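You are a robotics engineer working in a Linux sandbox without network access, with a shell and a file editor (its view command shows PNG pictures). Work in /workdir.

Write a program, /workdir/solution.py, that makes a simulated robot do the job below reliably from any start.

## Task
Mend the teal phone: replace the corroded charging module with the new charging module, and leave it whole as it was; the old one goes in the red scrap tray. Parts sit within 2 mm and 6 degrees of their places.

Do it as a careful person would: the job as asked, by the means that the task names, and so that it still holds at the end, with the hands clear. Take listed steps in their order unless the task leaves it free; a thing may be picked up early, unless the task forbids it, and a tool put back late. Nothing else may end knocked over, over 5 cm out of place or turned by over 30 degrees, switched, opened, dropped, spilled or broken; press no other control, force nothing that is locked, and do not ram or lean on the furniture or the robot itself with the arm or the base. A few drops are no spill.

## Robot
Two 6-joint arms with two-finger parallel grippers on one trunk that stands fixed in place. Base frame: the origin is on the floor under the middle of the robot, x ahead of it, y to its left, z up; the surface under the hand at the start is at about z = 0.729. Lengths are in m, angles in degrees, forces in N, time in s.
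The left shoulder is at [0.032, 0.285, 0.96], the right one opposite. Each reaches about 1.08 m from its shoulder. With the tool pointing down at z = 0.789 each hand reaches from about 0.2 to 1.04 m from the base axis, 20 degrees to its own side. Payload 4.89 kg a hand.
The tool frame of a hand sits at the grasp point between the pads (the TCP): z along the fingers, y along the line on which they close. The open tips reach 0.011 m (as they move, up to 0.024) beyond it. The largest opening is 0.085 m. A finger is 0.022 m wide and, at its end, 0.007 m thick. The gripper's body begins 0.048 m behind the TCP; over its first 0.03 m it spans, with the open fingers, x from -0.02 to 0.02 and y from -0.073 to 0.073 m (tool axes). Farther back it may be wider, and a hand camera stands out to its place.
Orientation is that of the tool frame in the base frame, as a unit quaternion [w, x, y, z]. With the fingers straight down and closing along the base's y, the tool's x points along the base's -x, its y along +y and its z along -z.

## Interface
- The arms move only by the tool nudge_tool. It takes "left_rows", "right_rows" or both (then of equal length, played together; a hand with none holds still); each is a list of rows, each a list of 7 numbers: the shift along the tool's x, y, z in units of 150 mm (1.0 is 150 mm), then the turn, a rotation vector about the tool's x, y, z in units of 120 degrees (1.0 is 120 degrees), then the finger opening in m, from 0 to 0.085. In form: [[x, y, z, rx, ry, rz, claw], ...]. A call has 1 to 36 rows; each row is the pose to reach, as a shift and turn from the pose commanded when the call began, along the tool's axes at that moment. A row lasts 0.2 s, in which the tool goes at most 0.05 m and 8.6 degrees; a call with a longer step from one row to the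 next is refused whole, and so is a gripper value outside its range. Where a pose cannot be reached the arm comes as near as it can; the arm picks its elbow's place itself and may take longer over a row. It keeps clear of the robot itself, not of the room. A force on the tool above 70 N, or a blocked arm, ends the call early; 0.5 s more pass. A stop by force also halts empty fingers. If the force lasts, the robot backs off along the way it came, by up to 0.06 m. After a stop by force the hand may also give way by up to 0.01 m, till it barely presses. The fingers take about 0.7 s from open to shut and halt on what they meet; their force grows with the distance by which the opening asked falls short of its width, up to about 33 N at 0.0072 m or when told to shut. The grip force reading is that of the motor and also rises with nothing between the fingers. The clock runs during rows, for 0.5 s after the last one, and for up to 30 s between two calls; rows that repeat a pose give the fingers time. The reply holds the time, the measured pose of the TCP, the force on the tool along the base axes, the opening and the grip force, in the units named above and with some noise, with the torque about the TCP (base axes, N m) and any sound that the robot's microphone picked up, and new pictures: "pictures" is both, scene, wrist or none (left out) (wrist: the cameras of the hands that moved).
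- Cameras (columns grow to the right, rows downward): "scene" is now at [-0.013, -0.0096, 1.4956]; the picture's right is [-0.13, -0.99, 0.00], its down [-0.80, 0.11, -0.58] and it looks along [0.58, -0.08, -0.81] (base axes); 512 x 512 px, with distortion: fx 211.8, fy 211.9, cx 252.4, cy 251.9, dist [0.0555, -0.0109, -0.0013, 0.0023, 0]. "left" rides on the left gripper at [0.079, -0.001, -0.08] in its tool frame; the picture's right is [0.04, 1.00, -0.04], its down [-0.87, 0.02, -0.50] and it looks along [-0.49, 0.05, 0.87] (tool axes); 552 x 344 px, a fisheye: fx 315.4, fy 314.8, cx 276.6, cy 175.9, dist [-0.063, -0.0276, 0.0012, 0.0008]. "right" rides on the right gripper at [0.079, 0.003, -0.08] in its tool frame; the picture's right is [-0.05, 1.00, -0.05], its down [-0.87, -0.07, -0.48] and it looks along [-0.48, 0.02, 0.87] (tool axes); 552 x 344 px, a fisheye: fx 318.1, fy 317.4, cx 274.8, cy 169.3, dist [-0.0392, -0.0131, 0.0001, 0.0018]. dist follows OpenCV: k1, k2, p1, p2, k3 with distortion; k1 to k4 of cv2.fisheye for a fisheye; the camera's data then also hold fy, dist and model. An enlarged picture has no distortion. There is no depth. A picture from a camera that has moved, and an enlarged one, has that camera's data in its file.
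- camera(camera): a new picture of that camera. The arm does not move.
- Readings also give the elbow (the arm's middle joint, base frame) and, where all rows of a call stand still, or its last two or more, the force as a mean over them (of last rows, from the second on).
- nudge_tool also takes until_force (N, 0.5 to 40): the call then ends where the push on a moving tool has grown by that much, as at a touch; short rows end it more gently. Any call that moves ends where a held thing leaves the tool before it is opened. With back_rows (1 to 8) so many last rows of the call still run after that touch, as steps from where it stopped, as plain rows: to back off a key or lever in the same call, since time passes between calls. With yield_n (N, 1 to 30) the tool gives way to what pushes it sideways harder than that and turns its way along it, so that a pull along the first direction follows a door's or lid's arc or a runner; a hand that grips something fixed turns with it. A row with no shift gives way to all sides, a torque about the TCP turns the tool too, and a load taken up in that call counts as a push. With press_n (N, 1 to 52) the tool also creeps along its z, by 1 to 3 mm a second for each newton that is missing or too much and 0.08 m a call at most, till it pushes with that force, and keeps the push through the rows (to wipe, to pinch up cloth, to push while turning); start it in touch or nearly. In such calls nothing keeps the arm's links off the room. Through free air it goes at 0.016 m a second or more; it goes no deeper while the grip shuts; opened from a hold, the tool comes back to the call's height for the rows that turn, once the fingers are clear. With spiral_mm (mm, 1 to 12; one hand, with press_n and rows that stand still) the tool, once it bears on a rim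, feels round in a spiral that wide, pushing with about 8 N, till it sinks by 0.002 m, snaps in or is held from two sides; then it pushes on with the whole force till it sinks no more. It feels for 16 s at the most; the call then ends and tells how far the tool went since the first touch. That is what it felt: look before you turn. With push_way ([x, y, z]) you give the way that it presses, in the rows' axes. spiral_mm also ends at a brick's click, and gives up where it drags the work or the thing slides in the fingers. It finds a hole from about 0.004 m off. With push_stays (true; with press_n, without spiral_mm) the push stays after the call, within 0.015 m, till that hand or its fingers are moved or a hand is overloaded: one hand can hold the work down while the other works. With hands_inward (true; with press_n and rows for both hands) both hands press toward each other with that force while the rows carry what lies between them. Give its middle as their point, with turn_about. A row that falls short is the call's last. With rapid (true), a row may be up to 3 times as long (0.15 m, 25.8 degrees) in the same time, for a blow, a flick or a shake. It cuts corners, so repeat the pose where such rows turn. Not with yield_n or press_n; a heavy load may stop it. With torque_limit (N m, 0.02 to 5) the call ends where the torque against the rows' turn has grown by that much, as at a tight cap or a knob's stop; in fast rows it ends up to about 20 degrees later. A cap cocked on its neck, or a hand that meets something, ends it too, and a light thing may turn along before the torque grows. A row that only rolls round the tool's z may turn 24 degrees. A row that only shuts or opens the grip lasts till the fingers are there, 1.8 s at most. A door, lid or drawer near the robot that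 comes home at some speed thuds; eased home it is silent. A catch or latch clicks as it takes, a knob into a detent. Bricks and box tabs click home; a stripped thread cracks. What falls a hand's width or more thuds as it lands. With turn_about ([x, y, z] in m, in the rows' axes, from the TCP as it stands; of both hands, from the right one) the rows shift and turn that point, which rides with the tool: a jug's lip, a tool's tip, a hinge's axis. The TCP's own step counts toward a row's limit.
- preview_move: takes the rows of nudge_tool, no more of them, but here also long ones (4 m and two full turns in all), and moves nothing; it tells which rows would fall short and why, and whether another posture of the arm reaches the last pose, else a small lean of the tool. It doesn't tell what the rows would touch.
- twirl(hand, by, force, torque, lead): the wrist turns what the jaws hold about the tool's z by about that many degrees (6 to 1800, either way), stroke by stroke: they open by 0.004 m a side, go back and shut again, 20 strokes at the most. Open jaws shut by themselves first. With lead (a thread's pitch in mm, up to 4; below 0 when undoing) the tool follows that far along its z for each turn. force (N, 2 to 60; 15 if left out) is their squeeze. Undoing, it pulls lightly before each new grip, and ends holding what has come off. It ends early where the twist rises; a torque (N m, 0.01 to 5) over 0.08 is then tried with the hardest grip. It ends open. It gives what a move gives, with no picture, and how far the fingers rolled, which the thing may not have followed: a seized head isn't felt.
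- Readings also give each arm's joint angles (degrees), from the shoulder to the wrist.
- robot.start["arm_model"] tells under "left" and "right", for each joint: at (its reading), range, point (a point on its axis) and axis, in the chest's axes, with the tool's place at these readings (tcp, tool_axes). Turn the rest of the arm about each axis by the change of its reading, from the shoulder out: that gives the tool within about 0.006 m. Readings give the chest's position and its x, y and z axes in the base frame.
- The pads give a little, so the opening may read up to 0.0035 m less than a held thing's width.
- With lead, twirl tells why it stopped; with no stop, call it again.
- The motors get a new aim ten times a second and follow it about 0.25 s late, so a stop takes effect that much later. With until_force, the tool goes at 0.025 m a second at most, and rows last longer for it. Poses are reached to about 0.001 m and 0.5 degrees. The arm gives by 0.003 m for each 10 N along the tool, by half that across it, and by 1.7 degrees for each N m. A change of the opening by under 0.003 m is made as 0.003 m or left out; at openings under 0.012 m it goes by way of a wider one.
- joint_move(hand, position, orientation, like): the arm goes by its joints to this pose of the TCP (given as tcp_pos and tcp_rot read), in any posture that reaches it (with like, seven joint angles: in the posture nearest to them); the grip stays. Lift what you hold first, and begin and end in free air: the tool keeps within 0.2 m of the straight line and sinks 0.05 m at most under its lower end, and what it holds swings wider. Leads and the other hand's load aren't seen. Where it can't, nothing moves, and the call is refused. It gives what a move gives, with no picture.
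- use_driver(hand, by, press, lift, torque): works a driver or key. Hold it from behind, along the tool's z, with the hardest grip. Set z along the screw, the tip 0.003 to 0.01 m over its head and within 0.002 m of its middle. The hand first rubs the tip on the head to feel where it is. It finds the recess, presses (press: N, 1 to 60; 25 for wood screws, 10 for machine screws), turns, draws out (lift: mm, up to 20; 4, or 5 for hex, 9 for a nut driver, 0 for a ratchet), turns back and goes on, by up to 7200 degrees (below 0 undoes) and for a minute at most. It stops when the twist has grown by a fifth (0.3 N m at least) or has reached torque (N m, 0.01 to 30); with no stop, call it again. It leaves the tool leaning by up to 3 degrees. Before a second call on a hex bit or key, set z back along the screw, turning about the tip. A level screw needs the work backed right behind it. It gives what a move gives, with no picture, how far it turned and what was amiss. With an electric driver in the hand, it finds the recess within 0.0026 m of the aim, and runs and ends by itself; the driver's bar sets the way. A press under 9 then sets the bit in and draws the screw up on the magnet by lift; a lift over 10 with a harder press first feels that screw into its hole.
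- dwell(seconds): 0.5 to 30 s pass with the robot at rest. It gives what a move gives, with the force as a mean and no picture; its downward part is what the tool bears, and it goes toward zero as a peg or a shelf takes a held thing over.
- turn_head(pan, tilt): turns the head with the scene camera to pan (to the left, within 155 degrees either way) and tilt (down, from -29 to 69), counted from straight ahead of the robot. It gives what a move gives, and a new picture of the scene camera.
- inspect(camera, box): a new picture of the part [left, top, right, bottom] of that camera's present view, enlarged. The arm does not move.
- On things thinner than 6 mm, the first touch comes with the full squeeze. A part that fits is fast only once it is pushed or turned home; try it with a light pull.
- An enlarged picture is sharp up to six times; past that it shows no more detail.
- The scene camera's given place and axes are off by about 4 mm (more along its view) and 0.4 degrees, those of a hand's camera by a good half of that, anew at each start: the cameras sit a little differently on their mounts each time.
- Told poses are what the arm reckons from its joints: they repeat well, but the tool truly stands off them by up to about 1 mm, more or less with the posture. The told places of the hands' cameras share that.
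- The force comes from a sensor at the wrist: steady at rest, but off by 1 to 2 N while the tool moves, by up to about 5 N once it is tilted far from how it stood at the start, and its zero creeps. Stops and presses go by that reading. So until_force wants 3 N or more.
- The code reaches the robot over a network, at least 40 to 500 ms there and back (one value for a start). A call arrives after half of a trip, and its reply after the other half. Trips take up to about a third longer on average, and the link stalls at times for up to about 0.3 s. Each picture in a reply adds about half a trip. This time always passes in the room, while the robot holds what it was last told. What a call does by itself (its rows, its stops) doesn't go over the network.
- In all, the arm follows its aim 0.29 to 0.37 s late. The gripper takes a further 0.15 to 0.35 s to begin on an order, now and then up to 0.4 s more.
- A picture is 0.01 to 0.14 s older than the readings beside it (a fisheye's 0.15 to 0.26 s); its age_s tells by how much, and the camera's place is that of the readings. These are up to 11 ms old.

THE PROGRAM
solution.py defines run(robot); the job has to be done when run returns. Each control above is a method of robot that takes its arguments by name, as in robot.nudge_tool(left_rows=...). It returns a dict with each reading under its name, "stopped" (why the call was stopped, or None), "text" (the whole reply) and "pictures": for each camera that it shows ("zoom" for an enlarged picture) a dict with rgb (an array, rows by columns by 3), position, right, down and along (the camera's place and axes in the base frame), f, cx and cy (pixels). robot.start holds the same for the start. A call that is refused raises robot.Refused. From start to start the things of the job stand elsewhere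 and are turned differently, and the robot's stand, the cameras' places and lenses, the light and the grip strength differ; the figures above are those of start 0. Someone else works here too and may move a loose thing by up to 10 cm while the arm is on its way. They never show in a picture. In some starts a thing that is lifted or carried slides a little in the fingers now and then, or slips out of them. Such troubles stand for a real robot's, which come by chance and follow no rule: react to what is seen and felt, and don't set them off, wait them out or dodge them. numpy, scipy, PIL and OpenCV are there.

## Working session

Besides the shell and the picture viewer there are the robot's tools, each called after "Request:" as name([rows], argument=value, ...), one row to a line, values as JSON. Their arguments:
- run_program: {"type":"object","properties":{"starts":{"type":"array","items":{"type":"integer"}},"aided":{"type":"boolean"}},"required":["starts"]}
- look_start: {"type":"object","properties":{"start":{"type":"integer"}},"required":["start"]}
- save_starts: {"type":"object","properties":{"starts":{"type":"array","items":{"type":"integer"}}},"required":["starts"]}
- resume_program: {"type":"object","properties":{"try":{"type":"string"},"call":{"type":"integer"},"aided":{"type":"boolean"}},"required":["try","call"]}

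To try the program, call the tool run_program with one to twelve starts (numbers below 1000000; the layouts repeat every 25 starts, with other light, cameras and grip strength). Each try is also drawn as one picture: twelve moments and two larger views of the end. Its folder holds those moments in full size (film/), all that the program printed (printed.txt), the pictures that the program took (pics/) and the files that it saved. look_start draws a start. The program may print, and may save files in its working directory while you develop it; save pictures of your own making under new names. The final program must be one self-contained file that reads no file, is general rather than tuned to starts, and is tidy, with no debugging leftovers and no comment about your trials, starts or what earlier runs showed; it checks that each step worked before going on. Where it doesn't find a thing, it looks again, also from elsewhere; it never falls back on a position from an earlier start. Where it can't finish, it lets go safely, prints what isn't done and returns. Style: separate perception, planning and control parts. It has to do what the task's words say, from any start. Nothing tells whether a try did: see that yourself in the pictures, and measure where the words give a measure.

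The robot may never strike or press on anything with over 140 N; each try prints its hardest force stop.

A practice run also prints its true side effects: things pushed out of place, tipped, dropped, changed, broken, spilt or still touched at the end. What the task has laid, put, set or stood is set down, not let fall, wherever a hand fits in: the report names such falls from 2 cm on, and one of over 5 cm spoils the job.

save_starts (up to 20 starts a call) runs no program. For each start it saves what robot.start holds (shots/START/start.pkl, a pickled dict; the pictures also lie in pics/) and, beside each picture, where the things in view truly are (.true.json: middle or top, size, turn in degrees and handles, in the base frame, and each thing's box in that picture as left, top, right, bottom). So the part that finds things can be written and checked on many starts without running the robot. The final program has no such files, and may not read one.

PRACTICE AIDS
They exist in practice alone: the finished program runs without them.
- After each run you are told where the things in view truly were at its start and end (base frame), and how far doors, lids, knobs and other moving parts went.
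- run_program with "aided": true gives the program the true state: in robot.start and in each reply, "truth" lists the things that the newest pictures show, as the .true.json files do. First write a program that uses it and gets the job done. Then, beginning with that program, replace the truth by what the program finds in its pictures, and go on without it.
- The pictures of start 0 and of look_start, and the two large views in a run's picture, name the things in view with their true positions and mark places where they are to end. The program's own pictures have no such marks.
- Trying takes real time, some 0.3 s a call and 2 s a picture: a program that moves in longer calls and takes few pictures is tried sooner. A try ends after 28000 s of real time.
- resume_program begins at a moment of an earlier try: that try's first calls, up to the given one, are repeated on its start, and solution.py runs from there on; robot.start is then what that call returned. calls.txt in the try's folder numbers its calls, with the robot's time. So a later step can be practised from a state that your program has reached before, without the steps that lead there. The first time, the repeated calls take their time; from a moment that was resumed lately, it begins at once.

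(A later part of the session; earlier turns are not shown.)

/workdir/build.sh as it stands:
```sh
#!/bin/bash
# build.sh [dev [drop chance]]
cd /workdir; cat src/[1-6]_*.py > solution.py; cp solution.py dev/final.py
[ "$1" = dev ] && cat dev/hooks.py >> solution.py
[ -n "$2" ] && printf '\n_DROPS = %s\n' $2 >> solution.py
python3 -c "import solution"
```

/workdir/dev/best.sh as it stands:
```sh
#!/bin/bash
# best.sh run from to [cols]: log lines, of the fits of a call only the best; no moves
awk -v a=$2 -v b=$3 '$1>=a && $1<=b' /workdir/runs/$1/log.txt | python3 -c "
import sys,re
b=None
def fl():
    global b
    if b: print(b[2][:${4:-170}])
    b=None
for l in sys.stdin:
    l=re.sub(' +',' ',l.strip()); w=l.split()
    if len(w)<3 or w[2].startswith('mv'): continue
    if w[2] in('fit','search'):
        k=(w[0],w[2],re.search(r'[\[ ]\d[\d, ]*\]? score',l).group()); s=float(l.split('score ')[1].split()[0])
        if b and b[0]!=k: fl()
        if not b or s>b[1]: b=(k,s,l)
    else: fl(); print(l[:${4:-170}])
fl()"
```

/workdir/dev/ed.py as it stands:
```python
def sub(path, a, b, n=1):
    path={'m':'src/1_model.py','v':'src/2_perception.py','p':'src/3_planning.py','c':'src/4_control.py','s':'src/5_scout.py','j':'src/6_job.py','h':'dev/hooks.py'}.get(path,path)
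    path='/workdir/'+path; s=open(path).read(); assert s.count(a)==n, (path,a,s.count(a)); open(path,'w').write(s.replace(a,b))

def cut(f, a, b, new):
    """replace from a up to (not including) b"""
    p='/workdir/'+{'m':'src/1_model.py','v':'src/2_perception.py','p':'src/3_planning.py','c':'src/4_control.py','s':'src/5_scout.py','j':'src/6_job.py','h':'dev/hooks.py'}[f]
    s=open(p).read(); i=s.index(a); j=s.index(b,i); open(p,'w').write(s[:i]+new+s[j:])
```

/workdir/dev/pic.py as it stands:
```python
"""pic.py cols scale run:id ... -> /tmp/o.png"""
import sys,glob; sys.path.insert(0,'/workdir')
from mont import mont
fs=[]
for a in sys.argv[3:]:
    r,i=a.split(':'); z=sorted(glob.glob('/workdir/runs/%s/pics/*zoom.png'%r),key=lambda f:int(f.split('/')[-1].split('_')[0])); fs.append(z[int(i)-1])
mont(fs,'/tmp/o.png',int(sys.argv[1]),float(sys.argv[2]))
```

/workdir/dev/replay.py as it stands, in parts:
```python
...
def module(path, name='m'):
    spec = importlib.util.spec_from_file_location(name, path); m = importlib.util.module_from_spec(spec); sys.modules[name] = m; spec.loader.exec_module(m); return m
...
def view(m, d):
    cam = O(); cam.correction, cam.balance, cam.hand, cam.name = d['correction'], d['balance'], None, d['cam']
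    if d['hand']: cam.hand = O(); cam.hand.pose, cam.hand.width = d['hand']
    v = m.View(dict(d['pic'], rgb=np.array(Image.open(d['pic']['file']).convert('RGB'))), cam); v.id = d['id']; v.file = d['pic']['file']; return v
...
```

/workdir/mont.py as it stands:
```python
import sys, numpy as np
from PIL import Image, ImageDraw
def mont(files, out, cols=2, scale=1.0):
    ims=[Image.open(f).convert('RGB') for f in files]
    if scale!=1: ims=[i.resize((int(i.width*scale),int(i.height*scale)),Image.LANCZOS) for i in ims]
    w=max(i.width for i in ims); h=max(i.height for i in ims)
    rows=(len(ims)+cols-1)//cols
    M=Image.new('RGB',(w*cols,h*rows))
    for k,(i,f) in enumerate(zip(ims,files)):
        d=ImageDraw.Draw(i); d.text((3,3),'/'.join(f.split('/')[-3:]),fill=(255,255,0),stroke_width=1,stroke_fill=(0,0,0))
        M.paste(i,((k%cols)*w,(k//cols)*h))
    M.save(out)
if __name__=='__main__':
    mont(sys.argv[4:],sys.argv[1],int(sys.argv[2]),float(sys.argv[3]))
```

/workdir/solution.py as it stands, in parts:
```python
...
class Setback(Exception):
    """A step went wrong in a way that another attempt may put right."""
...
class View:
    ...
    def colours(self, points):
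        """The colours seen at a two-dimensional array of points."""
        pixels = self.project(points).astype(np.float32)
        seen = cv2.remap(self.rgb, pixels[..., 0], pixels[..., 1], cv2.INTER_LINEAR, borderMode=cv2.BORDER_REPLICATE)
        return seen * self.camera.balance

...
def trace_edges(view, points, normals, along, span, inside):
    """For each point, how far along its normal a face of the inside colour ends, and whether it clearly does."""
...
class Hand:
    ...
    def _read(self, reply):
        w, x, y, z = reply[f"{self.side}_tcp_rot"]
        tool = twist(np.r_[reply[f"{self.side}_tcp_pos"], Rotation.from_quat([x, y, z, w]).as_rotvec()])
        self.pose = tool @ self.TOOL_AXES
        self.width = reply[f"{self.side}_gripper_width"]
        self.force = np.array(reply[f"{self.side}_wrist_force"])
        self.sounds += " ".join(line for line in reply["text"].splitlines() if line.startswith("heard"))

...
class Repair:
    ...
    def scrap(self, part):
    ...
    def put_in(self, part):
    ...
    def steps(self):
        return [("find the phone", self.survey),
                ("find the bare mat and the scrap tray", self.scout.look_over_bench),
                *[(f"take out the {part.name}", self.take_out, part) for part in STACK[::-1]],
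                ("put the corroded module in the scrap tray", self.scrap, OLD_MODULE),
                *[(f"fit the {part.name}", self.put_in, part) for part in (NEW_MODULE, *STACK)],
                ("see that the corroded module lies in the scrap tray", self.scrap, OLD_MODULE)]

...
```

View /tmp/o.png

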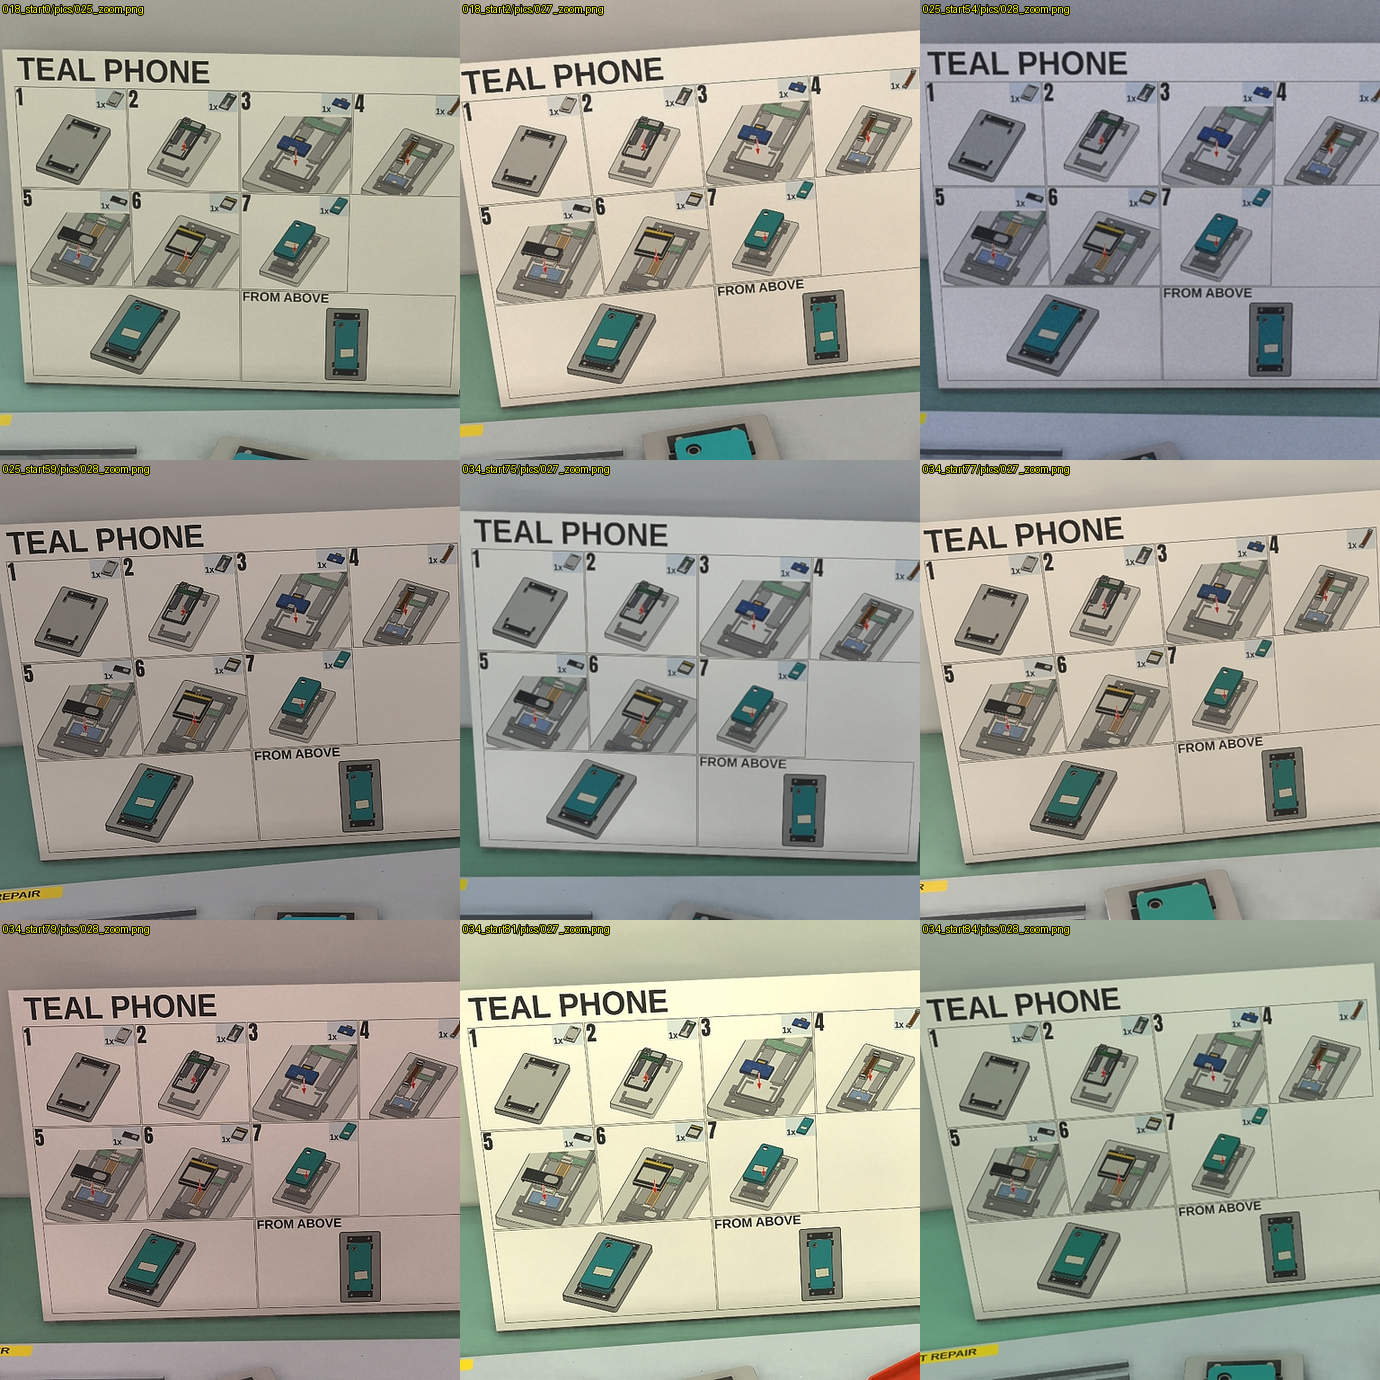

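```bash
cd /workdir && cat > /tmp/e.py <<'E'
from ed import sub, cut
sub('m', '''round the new module.

''', '''round the new module.
Every part is looked at before it is taken and after it is seated, and is pressed till it snaps. One that has been
moved or has slipped is searched for, raked into the open if need be, and turned face up with the left hand's help.

''')
sub('m', '''        self.place = place
''', '''        self.place = place


def ask(robot, control, **arguments):
    """Call one of the robot's controls; a refusal counts as a setback."""
    try:
        return getattr(robot, control)(**arguments)
    except robot.Refused as refusal:
        raise Setback(f"{control} was refused: {refusal}") from refusal
''')
sub('v', 'self.robot.inspect(camera=self.name,', 'ask(self.robot, "inspect", camera=self.name,')
sub('v', '''        rim = centre + radius * normals
        offsets, clear = trace_edges(view, rim, normals, np.cross(normals, (0, 0, 1)), span, view.colours([[centre]])[0])
''', '''        rim, head = centre + radius * normals, view.colours([[centre]])[0]
        offsets, clear = trace_edges(view, rim, normals, np.cross(normals, (0, 0, 1)), span, head)
''')
cut('c', '''            try:
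                reply = self.robot.nudge_tool''', '''            self._read(reply)''', '''            reply = ask(self.robot, "nudge_tool", **{f"{self.side}_rows": rows}, **options)
''')
sub('s', '''self.robot.turn_head(pan=float(np.degrees(np.arctan2(y, x))),
                                     tilt''', '''ask(self.robot, "turn_head", pan=float(np.degrees(np.arctan2(y, x))),
                    tilt''')
sub('j', '''    def steps(self):
''', '''    def steps(self):
        """Each step in words, with the method that does it and its arguments."""
''')
sub('j', '''    def scrap(self, part):
''', '''    def scrap(self, part):
        """Lay a part in the scrap tray, unless it is seen to lie there."""
''')
sub('j', '''    def put_in(self, part):
''', '''    def put_in(self, part):
        """Lay a part in its seat and press it home; a hold that has no room in the phone is changed on the mat."""
''')
E
PYTHONPATH=dev python3 /tmp/e.py && ./build.sh dev && awk 'length>120{print FILENAME": "FNR": "length}' src/*.py; cp -r src old/src_035
tail -3 solution.py
```

```text
    st = dict(robot.start); st['pictures'] = {a: {x: (y if x != 'rgb' else y.shape) for x, y in b.items()} for a, b in st['pictures'].items()}
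    _pk.dump((st, _S['calls']), open('calls.pkl', 'wb'))
    _log('real %.0f s cpu %.0f s pics %d' % (_tm.time() - t0, _tm.process_time(), _S['pic']))
```

Request:
run_program(starts=[100,101,102,103,104,105,106,107,108,109], aided=false)

```text
start 100: the program ran to its end; ended at 483 s after 267 calls; force stops 0; side effects: none; picture: runs/035_start100/film.png
truly, at the start (base frame, m): phone body middle [0.61, 0.039, 0.76], turned -108.0 degrees; charging module middle [0.57, -0.068, 0.746], turned -83.0 degrees; teal back cover middle [0.61, 0.039, 0.764], turned -108.0 degrees; scrap top [0.636, -0.201, 0.741], turned 148.0 degrees; red scrap tray middle [0.636, -0.201, 0.747], turned 148.0 degrees; port repair parts board middle [0.63, 0.058, 0.736], turned -91.0 degrees; phone holder middle [0.61, 0.039, 0.747], turned -108.0 degrees; port repair leaflet middle [0.898, 0.04, 0.862], turned -94.0 degrees
truly, at the end (base frame, m): phone body middle [0.61, 0.039, 0.76], turned -108.0 degrees; charging module middle [0.564, 0.053, 0.761], turned -108.0 degrees; teal back cover middle [0.61, 0.039, 0.764], turned -108.0 degrees; corroded charging module middle [0.637, -0.208, 0.743], turned -120.0 degrees; scrap top [0.637, -0.201, 0.741], turned 148.0 degrees; red scrap tray middle [0.637, -0.201, 0.747], turned 148.0 degrees
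The phone is mended and the corroded module lies in the scrap tray.

start 101: the program ran to its end; ended at 534 s after 290 calls; force stops 0; side effects: none; picture: runs/035_start101/film.png
truly, at the start (base frame, m): phone body middle [0.671, -0.045, 0.765], turned -90.0 degrees; charging module middle [0.6, -0.148, 0.752], turned -95.0 degrees; teal back cover middle [0.671, -0.045, 0.769], turned -90.0 degrees; scrap top [0.671, -0.291, 0.746], turned 170.0 degrees; red scrap tray middle [0.671, -0.291, 0.752], turned 170.0 degrees; port repair parts board middle [0.673, -0.022, 0.742], turned -95.0 degrees; phone holder middle [0.671, -0.045, 0.752], turned -90.0 degrees
truly, at the end (base frame, m): phone body middle [0.671, -0.045, 0.765], turned -90.0 degrees; charging module middle [0.624, -0.045, 0.766], turned -90.0 degrees; teal back cover middle [0.671, -0.045, 0.769], turned -90.0 degrees; corroded charging module middle [0.664, -0.299, 0.748], turned 90.0 degrees; scrap top [0.672, -0.291, 0.746], turned 170.0 degrees; red scrap tray middle [0.672, -0.291, 0.752], turned 170.0 degrees; phone holder middle [0.671, -0.045, 0.752], turned -90.0 degrees; port repair parts board middle [0.673, -0.022, 0.742], turned -95.0 degrees; label feeder middle [0.594, 0.719, 0.772], turned -101.0 degrees
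Trying again: stopped in row 8 (right hand): the held thing left the tool; the commanded pose is now the measured one
The phone is mended and the corroded module lies in the scrap tray.

start 102: the program ran to its end; ended at 582 s after 267 calls; force stops 0; side effects: none; picture: runs/035_start102/film.png
truly, at the start (base frame, m): phone body middle [0.656, 0.054, 0.755], turned -78.0 degrees; charging module middle [0.6, -0.086, 0.741], turned -86.0 degrees; teal back cover middle [0.656, 0.054, 0.758], turned -78.0 degrees; scrap top [0.7, -0.172, 0.735], turned 151.0 degrees; red scrap tray middle [0.7, -0.172, 0.741], turned 151.0 degrees; phone holder middle [0.656, 0.054, 0.741], turned -78.0 degrees; port repair parts board middle [0.652, 0.052, 0.731], turned -86.0 degrees; port repair leaflet middle [0.919, 0.07, 0.856], turned -83.0 degrees
truly, at the end (base frame, m): phone body middle [0.656, 0.054, 0.755], turned -78.0 degrees; charging module middle [0.609, 0.044, 0.755], turned -78.0 degrees; teal back cover middle [0.656, 0.054, 0.758], turned -78.0 degrees; corroded charging module middle [0.704, -0.178, 0.737], turned -125.0 degrees; scrap top [0.7, -0.172, 0.735], turned 151.0 degrees; red scrap tray middle [0.7, -0.172, 0.741], turned 151.0 degrees
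The phone is mended and the corroded module lies in the scrap tray.

start 103: the program ran to its end; ended at 352 s after 193 calls; force stops 0; side effects: none; picture: runs/035_start103/film.png
truly, at the start (base frame, m): phone body middle [0.69, 0.018, 0.768], turned -81.0 degrees; charging module middle [0.639, -0.098, 0.756], turned -115.0 degrees; teal back cover middle [0.69, 0.018, 0.772], turned -81.0 degrees; scrap top [0.7, -0.202, 0.75], turned -52.0 degrees; red scrap tray middle [0.7, -0.202, 0.756], turned -52.0 degrees; phone holder middle [0.69, 0.018, 0.755], turned -81.0 degrees; port repair parts board middle [0.695, 0.033, 0.746], turned -87.0 degrees
truly, at the end (base frame, m): phone body middle [0.69, 0.018, 0.768], turned -81.0 degrees; charging module middle [0.639, -0.098, 0.756], turned -115.0 degrees; teal back cover middle [0.69, 0.018, 0.772], turned -81.0 degrees; scrap top [0.7, -0.202, 0.75], turned -52.0 degrees; red scrap tray middle [0.7, -0.202, 0.756], turned -52.0 degrees
Trying again: the holder's screws were not seen clearly
Trying again: the holder's screws were not seen clearly
Trying again: the holder's screws were not seen clearly
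Trying again: the holder's screws were not seen clearly
Trying again: the holder's screws were not seen clearly
Trying again: the holder's screws were not seen clearly
Trying again: the holder's screws were not seen clearly
Trying again: the holder's screws were not seen clearly
Trying again: the holder's screws were not seen clearly
Trying again: the holder's screws were not seen clearly
Trying again: the holder's screws were not seen clearly
Stopped: the holder's screws were not seen clearly. Not done: find the phone; find the bare mat and the scrap tray; take out the back cover; take out

start 104: the program ran to its end; ended at 554 s after 266 calls; force stops 0; side effects: none; picture: runs/035_start104/film.png
truly, at the start (base frame, m): phone body middle [0.61, 0.043, 0.766], turned -72.0 degrees; charging module middle [0.564, -0.101, 0.753], turned -92.0 degrees; teal back cover middle [0.61, 0.043, 0.769], turned -72.0 degrees; scrap top [0.632, -0.192, 0.747], turned -91.0 degrees; red scrap tray middle [0.632, -0.192, 0.753], turned -91.0 degrees; phone holder middle [0.61, 0.043, 0.753], turned -72.0 degrees; port repair parts board middle [0.629, 0.031, 0.743], turned -92.0 degrees; port repair leaflet middle [0.902, 0.029, 0.868], turned -91.0 degrees
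truly, at the end (base frame, m): phone body middle [0.611, 0.043, 0.766], turned -72.0 degrees; charging module middle [0.566, 0.029, 0.767], turned -72.0 degrees; teal back cover middle [0.611, 0.043, 0.769], turned -72.0 degrees; corroded charging module middle [0.631, -0.195, 0.749], turned 180.0 degrees; scrap top [0.633, -0.192, 0.747], turned -91.0 degrees; red scrap tray middle [0.633, -0.192, 0.753], turned -91.0 degrees
The phone is mended and the corroded module lies in the scrap tray.

start 105: the program ran to its end; ended at 566 s after 291 calls; force stops 0; side effects: none; picture: runs/035_start105/film.png
truly, at the start (base frame, m): phone body middle [0.729, -0.086, 0.751], turned -75.0 degrees; charging module middle [0.664, -0.223, 0.738], turned 105.0 degrees; teal back cover middle [0.729, -0.086, 0.754], turned -75.0 degrees; scrap top [0.751, -0.34, 0.732], turned -171.0 degrees; red scrap tray middle [0.751, -0.34, 0.738], turned -171.0 degrees; phone holder middle [0.729, -0.086, 0.738], turned -75.0 degrees; port repair parts board middle [0.738, -0.101, 0.728], turned -94.0 degrees
truly, at the end (base frame, m): phone body middle [0.729, -0.086, 0.751], turned -75.0 degrees; charging module middle [0.685, -0.098, 0.752], turned -75.0 degrees; teal back cover middle [0.729, -0.086, 0.754], turned -75.0 degrees; corroded charging module middle [0.745, -0.332, 0.734], turned 90.0 degrees; scrap top [0.751, -0.34, 0.732], turned -171.0 degrees; red scrap tray middle [0.751, -0.34, 0.738], turned -171.0 degrees; phone holder middle [0.729, -0.086, 0.738], turned -75.0 degrees; port repair parts board middle [0.738, -0.101, 0.728], turned -94.0 degrees
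The phone is mended and the corroded module lies in the scrap tray.

start 106: the program ran to its end; ended at 559 s after 282 calls; force stops 0; side effects: none; picture: runs/035_start106/film.png
truly, at the start (base frame, m): phone body middle [0.631, 0.03, 0.758], turned -75.0 degrees; charging module middle [0.607, -0.09, 0.743], turned -102.0 degrees; teal back cover middle [0.631, 0.03, 0.761], turned -75.0 degrees; scrap top [0.697, -0.16, 0.737], turned 32.0 degrees; phone holder middle [0.631, 0.03, 0.744], turned -75.0 degrees; port repair parts board middle [0.657, 0.043, 0.733], turned -86.0 degrees; red scrap tray middle [0.697, -0.16, 0.743], turned 32.0 degrees; port repair leaflet middle [0.923, 0.036, 0.858], turned -87.0 degrees
truly, at the end (base frame, m): phone body middle [0.631, 0.03, 0.758], turned -75.0 degrees; charging module middle [0.583, 0.017, 0.758], turned -75.0 degrees; teal back cover middle [0.631, 0.03, 0.761], turned -75.0 degrees; corroded charging module middle [0.689, -0.16, 0.739], turned 120.0 degrees; scrap top [0.697, -0.16, 0.737], turned 32.0 degrees; red scrap tray middle [0.697, -0.16, 0.743], turned 32.0 degrees
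Trying again: stopped in row 7 (right hand): the held thing left the tool; the commanded pose is now the measured one
The phone is mended and the corroded module lies in the scrap tray.

start 107: the program ran to its end; ended at 475 s after 270 calls; force stops 0; side effects: none; picture: runs/035_start107/film.png
truly, at the start (base frame, m): phone body middle [0.644, -0.036, 0.755], turned -102.0 degrees; charging module middle [0.589, -0.144, 0.741], turned -93.0 degrees; teal back cover middle [0.644, -0.036, 0.758], turned -102.0 degrees; scrap top [0.641, -0.247, 0.735], turned 4.0 degrees; red scrap tray middle [0.641, -0.247, 0.741], turned 4.0 degrees; phone holder middle [0.644, -0.036, 0.742], turned -102.0 degrees; port repair parts board middle [0.658, -0.02, 0.732], turned -93.0 degrees
truly, at the end (base frame, m): phone body middle [0.644, -0.036, 0.755], turned -102.0 degrees; charging module middle [0.597, -0.027, 0.756], turned -102.0 degrees; teal back cover middle [0.644, -0.036, 0.758], turned -102.0 degrees; corroded charging module middle [0.635, -0.24, 0.737], turned 90.0 degrees; scrap top [0.642, -0.246, 0.735], turned 4.0 degrees; red scrap tray middle [0.642, -0.246, 0.741], turned 4.0 degrees; phone holder middle [0.644, -0.036, 0.742], turned -102.0 degrees; port repair parts board middle [0.658, -0.02, 0.732], turned -93.0 degrees
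The phone is mended and the corroded module lies in the scrap tray.

start 108: the program ran to its end; ended at 479 s after 266 calls; force stops 0; side effects: none; picture: runs/035_start108/film.png
truly, at the start (base frame, m): phone body middle [0.675, -0.054, 0.754], turned -76.0 degrees; charging module middle [0.599, -0.167, 0.741], turned -89.0 degrees; teal back cover middle [0.675, -0.054, 0.758], turned -76.0 degrees; scrap top [0.688, -0.27, 0.735], turned 99.0 degrees; red scrap tray middle [0.688, -0.27, 0.741], turned 99.0 degrees; port repair parts board middle [0.671, -0.04, 0.731], turned -93.0 degrees; phone holder middle [0.675, -0.054, 0.741], turned -76.0 degrees
truly, at the end (base frame, m): phone body middle [0.676, -0.054, 0.754], turned -76.0 degrees; charging module middle [0.63, -0.065, 0.755], turned -76.0 degrees; teal back cover middle [0.676, -0.054, 0.758], turned -76.0 degrees; corroded charging module middle [0.686, -0.276, 0.737], turned -170.0 degrees; scrap top [0.688, -0.27, 0.735], turned 99.0 degrees; red scrap tray middle [0.688, -0.27, 0.741], turned 99.0 degrees; phone holder middle [0.676, -0.054, 0.741], turned -76.0 degrees; port repair parts board middle [0.671, -0.04, 0.731], turned -93.0 degrees
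The phone is mended and the corroded module lies in the scrap tray.

start 109: the program ran to its end; ended at 557 s after 276 calls; force stops 0; side effects: none; picture: runs/035_start109/film.png
truly, at the start (base frame, m): phone body middle [0.64, 0.074, 0.757], turned -92.0 degrees; charging module middle [0.621, -0.042, 0.743], turned -75.0 degrees; teal back cover middle [0.64, 0.074, 0.76], turned -92.0 degrees; scrap top [0.721, -0.122, 0.737], turned -103.0 degrees; phone holder middle [0.64, 0.074, 0.743], turned -92.0 degrees; port repair parts board middle [0.666, 0.088, 0.733], turned -83.0 degrees; red scrap tray middle [0.721, -0.122, 0.743], turned -103.0 degrees; port repair leaflet middle [0.931, 0.137, 0.859], turned -86.0 degrees
truly, at the end (base frame, m): phone body middle [0.64, 0.074, 0.757], turned -92.0 degrees; charging module middle [0.593, 0.075, 0.757], turned -91.0 degrees; teal back cover middle [0.64, 0.074, 0.76], turned -91.0 degrees; corroded charging module middle [0.723, -0.119, 0.74], turned -100.0 degrees; scrap top [0.721, -0.122, 0.737], turned -103.0 degrees; red scrap tray middle [0.721, -0.122, 0.743], turned -103.0 degrees
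Trying again: the fingers did not close on the corroded module
The phone is mended and the corroded module lies in the scrap tray.
```

```bash
cd /workdir && dev/best.sh 035_start103 0 18 150; python3 dev/pic.py 3 0.8 035_start103:1 035_start103:2 035_start103:3 035_start103:4 035_start103:5 035_start103:6
```

```text
4 6.8 search 1 score 0.53 (696.3 32.4 757.0 | 10.0 0.0 0.0)
4 6.8 balance scene [1.04 0.99 0.97] light 152
6 13.0 search 2 score 0.30 (698.5 22.1 751.0 | 9.0 0.0 0.0)
6 13.0 balance right [1.05 0.98 0.96] light 115
6 13.0 no screw 2 [781.91 9.93 751. ]
6 13.0 no screw 2 [774.06 59.51 751. ]
8 16.7 survey 4 (688.7 26.9 755.2 | 8.7 0.0 0.0) scale 1.0013 cam (-0.1 -0.0 0.0 | -0.0 -0.1 -0.1) miss 0.021
10 20.2 no screw 4 [612.8 -10.21 755.18]
10 20.2 no screw 4 [605.17 39.47 755.18]
10 20.2 survey 4 (688.5 26.8 755.6 | 8.7 0.0 0.0) scale 0.9994 cam (-0.0 -0.0 -0.0 | -0.0 -0.1 -0.1) miss 0.021
12 23.6 no screw 5 [612.83 -10.2 755.57]
12 23.6 no screw 5 [605.21 39.39 755.57]
12 23.6 no screw 5 [771.87 14.21 755.57]
12 23.6 no screw 5 [764.25 63.8 755.57]
12 23.6 survey 4 (688.5 26.8 755.6 | 8.7 0.0 0.0) scale 0.9991 cam (0.0 -0.0 -0.0 | -0.0 -0.1 -0.1) miss 0.021
14 27.1 survey 6 (689.2 19.0 764.2 | 8.7 0.0 0.0) scale 0.9502 cam (-2.0 -4.0 -1.5 | 0.0 -0.1 0.0) miss 0.023
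14 27.1 PRINT Trying again: the holder's screws were not seen clearly
14 27.1 -let_go
```

View /tmp/o.png

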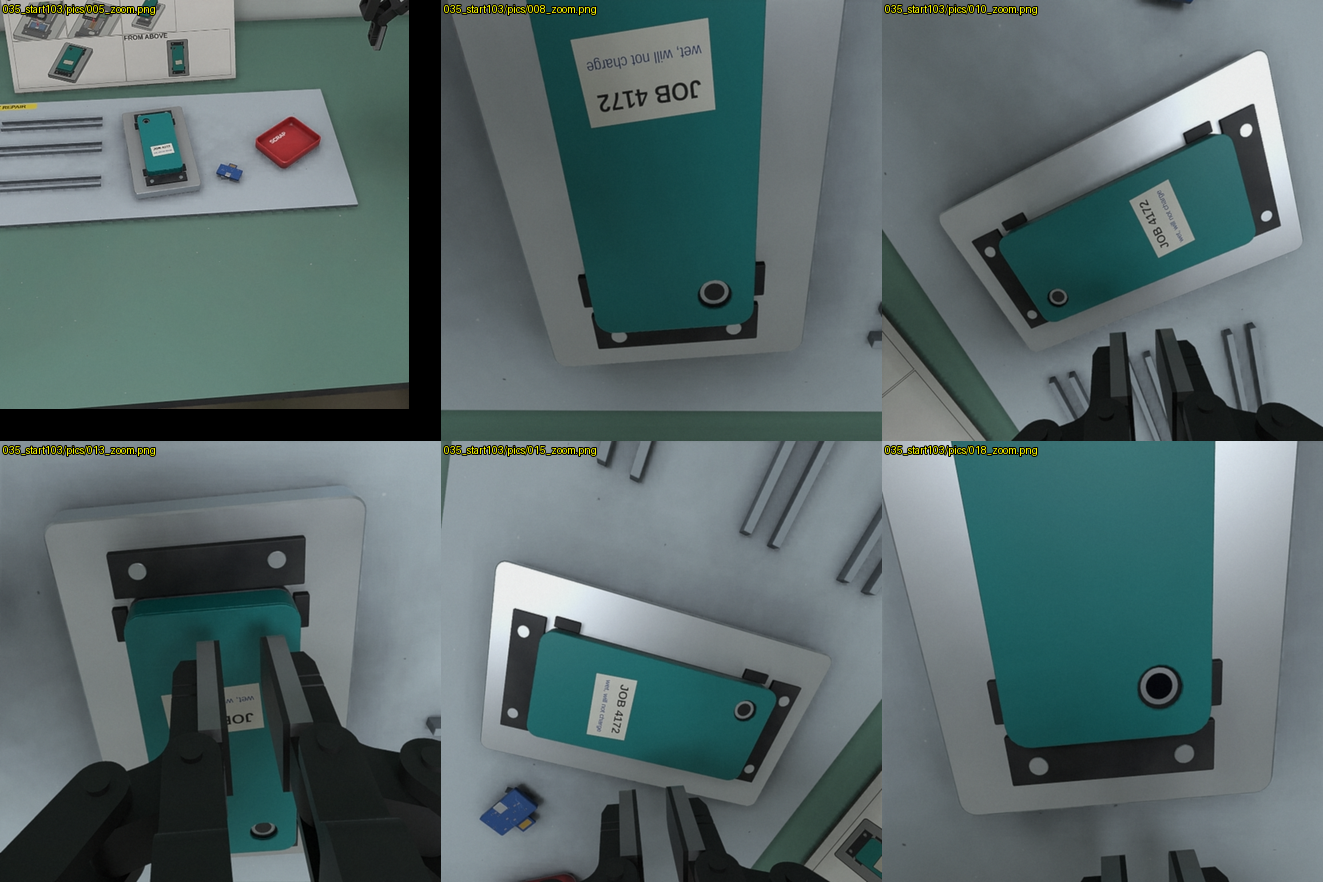

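```bash
cd /workdir && cat src/5_scout.py
```

```text
# ======================================================================================================
# Looking round: perception for which the head or the hand has to move
# ======================================================================================================

WORK_AREA = np.array([0.62, -0.03, 0.757])      # middle of the hands' reach, at about the holder's height
FOUND = 0.72                                    # score at which a close look counts


class Scout:
    def __init__(self, robot, hand):
        self.robot, self.hand = robot, hand
        self.wrist = Camera(robot, hand.side, robot.start["pictures"][hand.side], hand)
        self.scene = Camera(robot, "scene", robot.start["pictures"]["scene"])
        self.bench = None
        self.first_view = None                  # of the bench, before any part was moved
        self.vain_hunts = 0                     # each makes the next look come from another side

    def face(self, point):
        x, y, z = point - self.scene.mount[:3, 3]
        reply = ask(self.robot, "turn_head", pan=float(np.degrees(np.arctan2(y, x))),
                    tilt=float(min(np.degrees(np.arctan2(-z, np.hypot(x, y))), 65)))
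        self.scene.mount = told_pose(reply["pictures"]["scene"])

    # ---- the phone

    def find_phone(self):
        shapes = [Shape(CLOSED_PHONE, scale) for scale in (0.96, 1.01)]
        self.hand.withdraw()
        for aside in (0.0, 0.25, -0.25):
            centre = WORK_AREA + (0, aside, 0)
            self.face(centre)
            view = self.scene.look(square(centre, 0.27))
            sighting = best(search(view, shape, centre, 0.22) for shape in shapes)
            if sighting.score > 0.2:
                balance_white(view, sighting.pose)
                return view, sighting.pose
        raise Setback("the phone is not to be seen")

    def measure_phone(self, phone):
        """Look at the holder's screws from several sides, which also shows how the hand camera truly sits."""
        marks, scale, miss = [], 1.0, np.inf
        self.wrist.correction = np.eye(4)
        for index, station in enumerate(SURVEY_STATIONS):
            self.hand.travel(phone @ station, phone[2, 3] + 0.06, opening=0.012)
            view = self.wrist.look(apply(phone, SCREWS * (1.3, 2.4, 0) * MM))
            if index == 0:
                phone = best(search(view, Shape(CLOSED_PHONE), view.slide(phone[:3, 3], phone[2, 3] + lift), 0.03,
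                                    yaw_of(phone) + np.arange(-8, 9)) for lift in np.arange(-0.024, 0.025, 0.006)).pose
                balance_white(view, phone)
            for screw in SCREWS:
                near = apply(phone, screw * scale * MM)
                pixel = find_screw(view, near, 0.012) if view.shows(near[None])[0] else None
                if pixel is not None:
                    marks.append((view, screw, pixel))
            if len(marks) >= 3:
                phone, scale, self.wrist.correction, miss = survey_holder(marks, phone)
        if len(marks) < 9 or miss > 0.3:
            raise Setback("the holder's screws were not seen clearly")
        return phone, scale

    def touch_off(self, phone, scale):
        """Touch the cover to tie the camera's heights to the fingertips."""
        top = phone @ pose((0, 0, COVER.seat[1] * scale * MM + finger_reach(0.02)))
        self.hand.travel(raised(top, 0.012), top[2, 3] + 0.02, opening=0.02)
        if not self.hand.feel(raised(top, -0.014)):
            raise Setback("the cover was not felt where it was seen")
        error = self.hand.pose[2, 3] - top[2, 3]
        self.hand.move(raised(top, error + 0.012))
        self.wrist.correction = shifted(self.wrist.correction, self.wrist.mount[2, :3] * error)
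        return raised(phone, error)

    def survey(self):
        self.scene.correction = np.eye(4)
        view, seen = self.find_phone()
        phone, scale = self.measure_phone(seen)
        self.bench = Bench(self.touch_off(phone, scale), scale, self.hand.shoulder)
        self.scene.correction = pose((phone[:3, 3] - view.slide(seen[:3, 3], phone[2, 3])) @ view.told[:3, :3])
        return self.bench

    # ---- the mat and the tray

    def bench_centre(self, level, aside=0.0):
        return at_height(shifted(self.bench.phone, (-0.1, aside - 0.08, 0)), self.bench.level(level))[:3, 3]

    def look_over_bench(self):
        """Find the bare mat and the scrap tray with the head camera, turning the head if need be."""
        bench = self.bench
        self.hand.withdraw()
        for aside in (0.0, -0.25, 0.25):
            centre = self.bench_centre(MAT_LEVEL, aside)
            if aside:
                self.face(centre)
            view = self.scene.look(square(centre, 0.33))
            if not aside:
                bench.mat_points, bench.mat_room = find_free_mat(view, centre, 0.36)
            self.first_view = self.first_view or view
            tray = find_tray(view, self.bench_centre(BOARD_LEVEL + TRAY_HEIGHT / 2, aside), 0.42)
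            if tray.score > 0.5:
                bench.tray = tray.pose
                return
        raise Setback("the scrap tray is not to be seen")

    def tray_below(self, near):
        """Look for the tray round a place with the hand camera; returns whether it is there."""
        centre = np.r_[near[:2, 3], self.bench.level(BOARD_LEVEL + TRAY_HEIGHT / 2)]
        tray = find_tray(self.wrist.look(square(centre, 0.09)), centre, 0.16)
        self.bench.tray = tray.pose if tray.score > 0.3 else None
        return self.bench.tray is not None

    def lies_in_tray(self, part):
        bench, place = self.bench, self.bench.places[part]
        if not bench.at_tray_height(place):
            return False
        self.hand.travel(self.viewpoint(part, place, 0.085), bench.travel_level, MAX_OPENING)
        return self.tray_below(place) and bench.within_tray(place)

    # ---- the parts

    def viewpoint(self, part, place, height):
        turn = (0, 45, -45)[self.vain_hunts % 3]
        hover = self.bench.hover(self.bench.hold(part, place), place, height) @ pose(yaw=turn)
        return hover if self.hand.can_turn_to(hover) else hover @ pose(yaw=180)

    def look_closely(self, part, place, margin):
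        bench = self.bench
        opening = bench.width(bench.hold(part, place)) + 0.016
        self.hand.travel(self.viewpoint(part, place, 0.025), bench.travel_level, opening)
        return self.wrist.look(apply(place, bench.shapes[part].surround(margin)))

    def confirm(self, part, place):
        """The exact pose of a part that lies within a few millimetres of a place, or None."""
        view = self.look_closely(part, place, 0.008)
        sighting = fit([view], self.bench.shapes[part], place, (3, 3, 1, 1.5, 1.5, 4),
                       sunk=self.bench.lies_in_seat(part, place) or self.bench.within_tray(place))
        return sighting.pose if sighting.score > FOUND else None

    def seek(self, part, near, half):
        """The pose of a part that lies in any way within a square round a place, or None."""
        bench, shape = self.bench, self.bench.shapes[part]
        if not bench.within_reach(near):
            return None
        near = pose(near[:3, 3], yaw_of(bench.phone))
        self.hand.travel(self.viewpoint(part, near, 0.11) @ pose((-0.04, 0, 0)), bench.travel_level, MAX_OPENING)
        wide = self.wrist.look(square(near[:3, 3], shape.radius / 2 + 0.08))
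        rough = recognise(wide, shape, near[:3, 3], half, bench.resting_levels(part))
        if rough.score < 0.3 or not bench.within_reach(rough.pose):
            return None
        close = self.look_closely(part, rough.pose, 0.015)
        place = fit_leaning([wide, close], shape, rough.pose, sunk=bench.lies_in_seat(part, rough.pose)).pose
        sighting = best(fit([close], shape, place, (2, 2, 1.5, 3, 3, 3), sunk)
                        for sunk in {False, bench.over_phone(place) or bench.within_tray(place)})
        if part in UNDERSIDES.values() and bench.over_phone(place) and part.blocks[0].colour == "black":
            return None                     # the clamps and the phone's frame pass for a plain black underside
        return sighting.pose if sighting.score > FOUND else None

    def newcomer(self, part):
        """Where the head camera sees something of a part's colour that was not there at first, or None."""
        self.hand.withdraw()
        view = self.scene.look(square(self.bench_centre(MAT_LEVEL), 0.33))
        place = find_newcomer(self.first_view, view, part.blocks[0].colour, self.bench_centre(BOARD_LEVEL + 8), 0.33,
                              self.bench.others(part))
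        return place if place is not None and self.bench.within_reach(place) else None

    def lookalikes(self, part):
        """The places at which the head camera sees something like a part."""
        shape, doubtful = self.bench.shapes[part], []
        for y, x in product((-0.11, 0.11, -0.33, 0.33), (0.0, -0.23)):
            self.hand.withdraw()
            centre = np.r_[self.bench.phone[:2, 3] + (x, y), self.bench.level(BOARD_LEVEL) + shape.height]
            sighting = search(self.scene.look(square(centre, 0.125 + shape.radius / 2)), shape, centre, 0.125)
            if sighting.score > 0.45:
                yield sighting.pose
            else:
                doubtful.append(sighting)
        for sighting in sorted(doubtful, key=lambda s: -s.score)[:3]:
            yield sighting.pose

    def hunt(self, part, last):
        """The side of a lost part that is up, and its pose."""
        if last is not None and (found := self.seek(part, last, 0.08)) is not None:
            return part, found
        underside, stray = UNDERSIDES[part], self.newcomer(part)
        rounds = [(part, [stray], 0.04), (underside, [stray], 0.04), (part, self.lookalikes(part), 0.08)]
        if stray is None or self.vain_hunts % 2:
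            rounds.append((underside, [last], 0.08))
        for side, places, half in rounds:
            for near in places:
                if near is not None and (found := self.seek(side, near, half)) is not None:
                    return side, found
        self.vain_hunts += 1
        raise Setback(f"the {part.name} is not to be seen") if stray is None else Stray(part, stray)

    def locate(self, part):
        """Find a part and note its place; returns the side of it that is up."""
        bench = self.bench
        side = UNDERSIDES[part] if UNDERSIDES[part] in bench.places else part
        last = bench.places.get(side)
        found = None if last is None else self.confirm(side, last)
        if found is None:
            side, found = self.hunt(part, last)
        if part == STRIP and abs(yaw_of(inv(last) @ found)) > 90:
            found = found @ pose(yaw=180)       # its ends look alike: keep it the way round that it was
        bench.note(side, found if tilt_of(found) > 2 else levelled(found))
        self.vain_hunts = 0
        return side

    def in_fingers(self, part, grip):
        """How a held part sits in the hand's frame, given how it last did, or None."""
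        shape, hand = self.bench.shapes[part], self.hand
        view = self.wrist.look(apply(hand.pose @ grip, shape.surround(0.012)))
        freedom = (np.array([(3, 0.7, 2), (1, 4, 1.5)]) @ np.abs(grip[:3, :3])).ravel()
        sighting = fit([view], shape, hand.pose @ grip, freedom)
        if sighting.score < 0.85:
            tips = pose((0, 0, -finger_reach(hand.width)))
            slides = [tips @ pose((x * MM, 0, 0), pitch=pitch) @ inv(tips)
                      for x in range(-9, 10, 3) for pitch in (0, -8, 8, -18, 18)]
            sighting = best([sighting] + [fit([view], shape, hand.pose @ slide @ grip, freedom) for slide in slides])
        return inv(hand.pose) @ sighting.pose if sighting.score > FOUND - 0.1 else None
```

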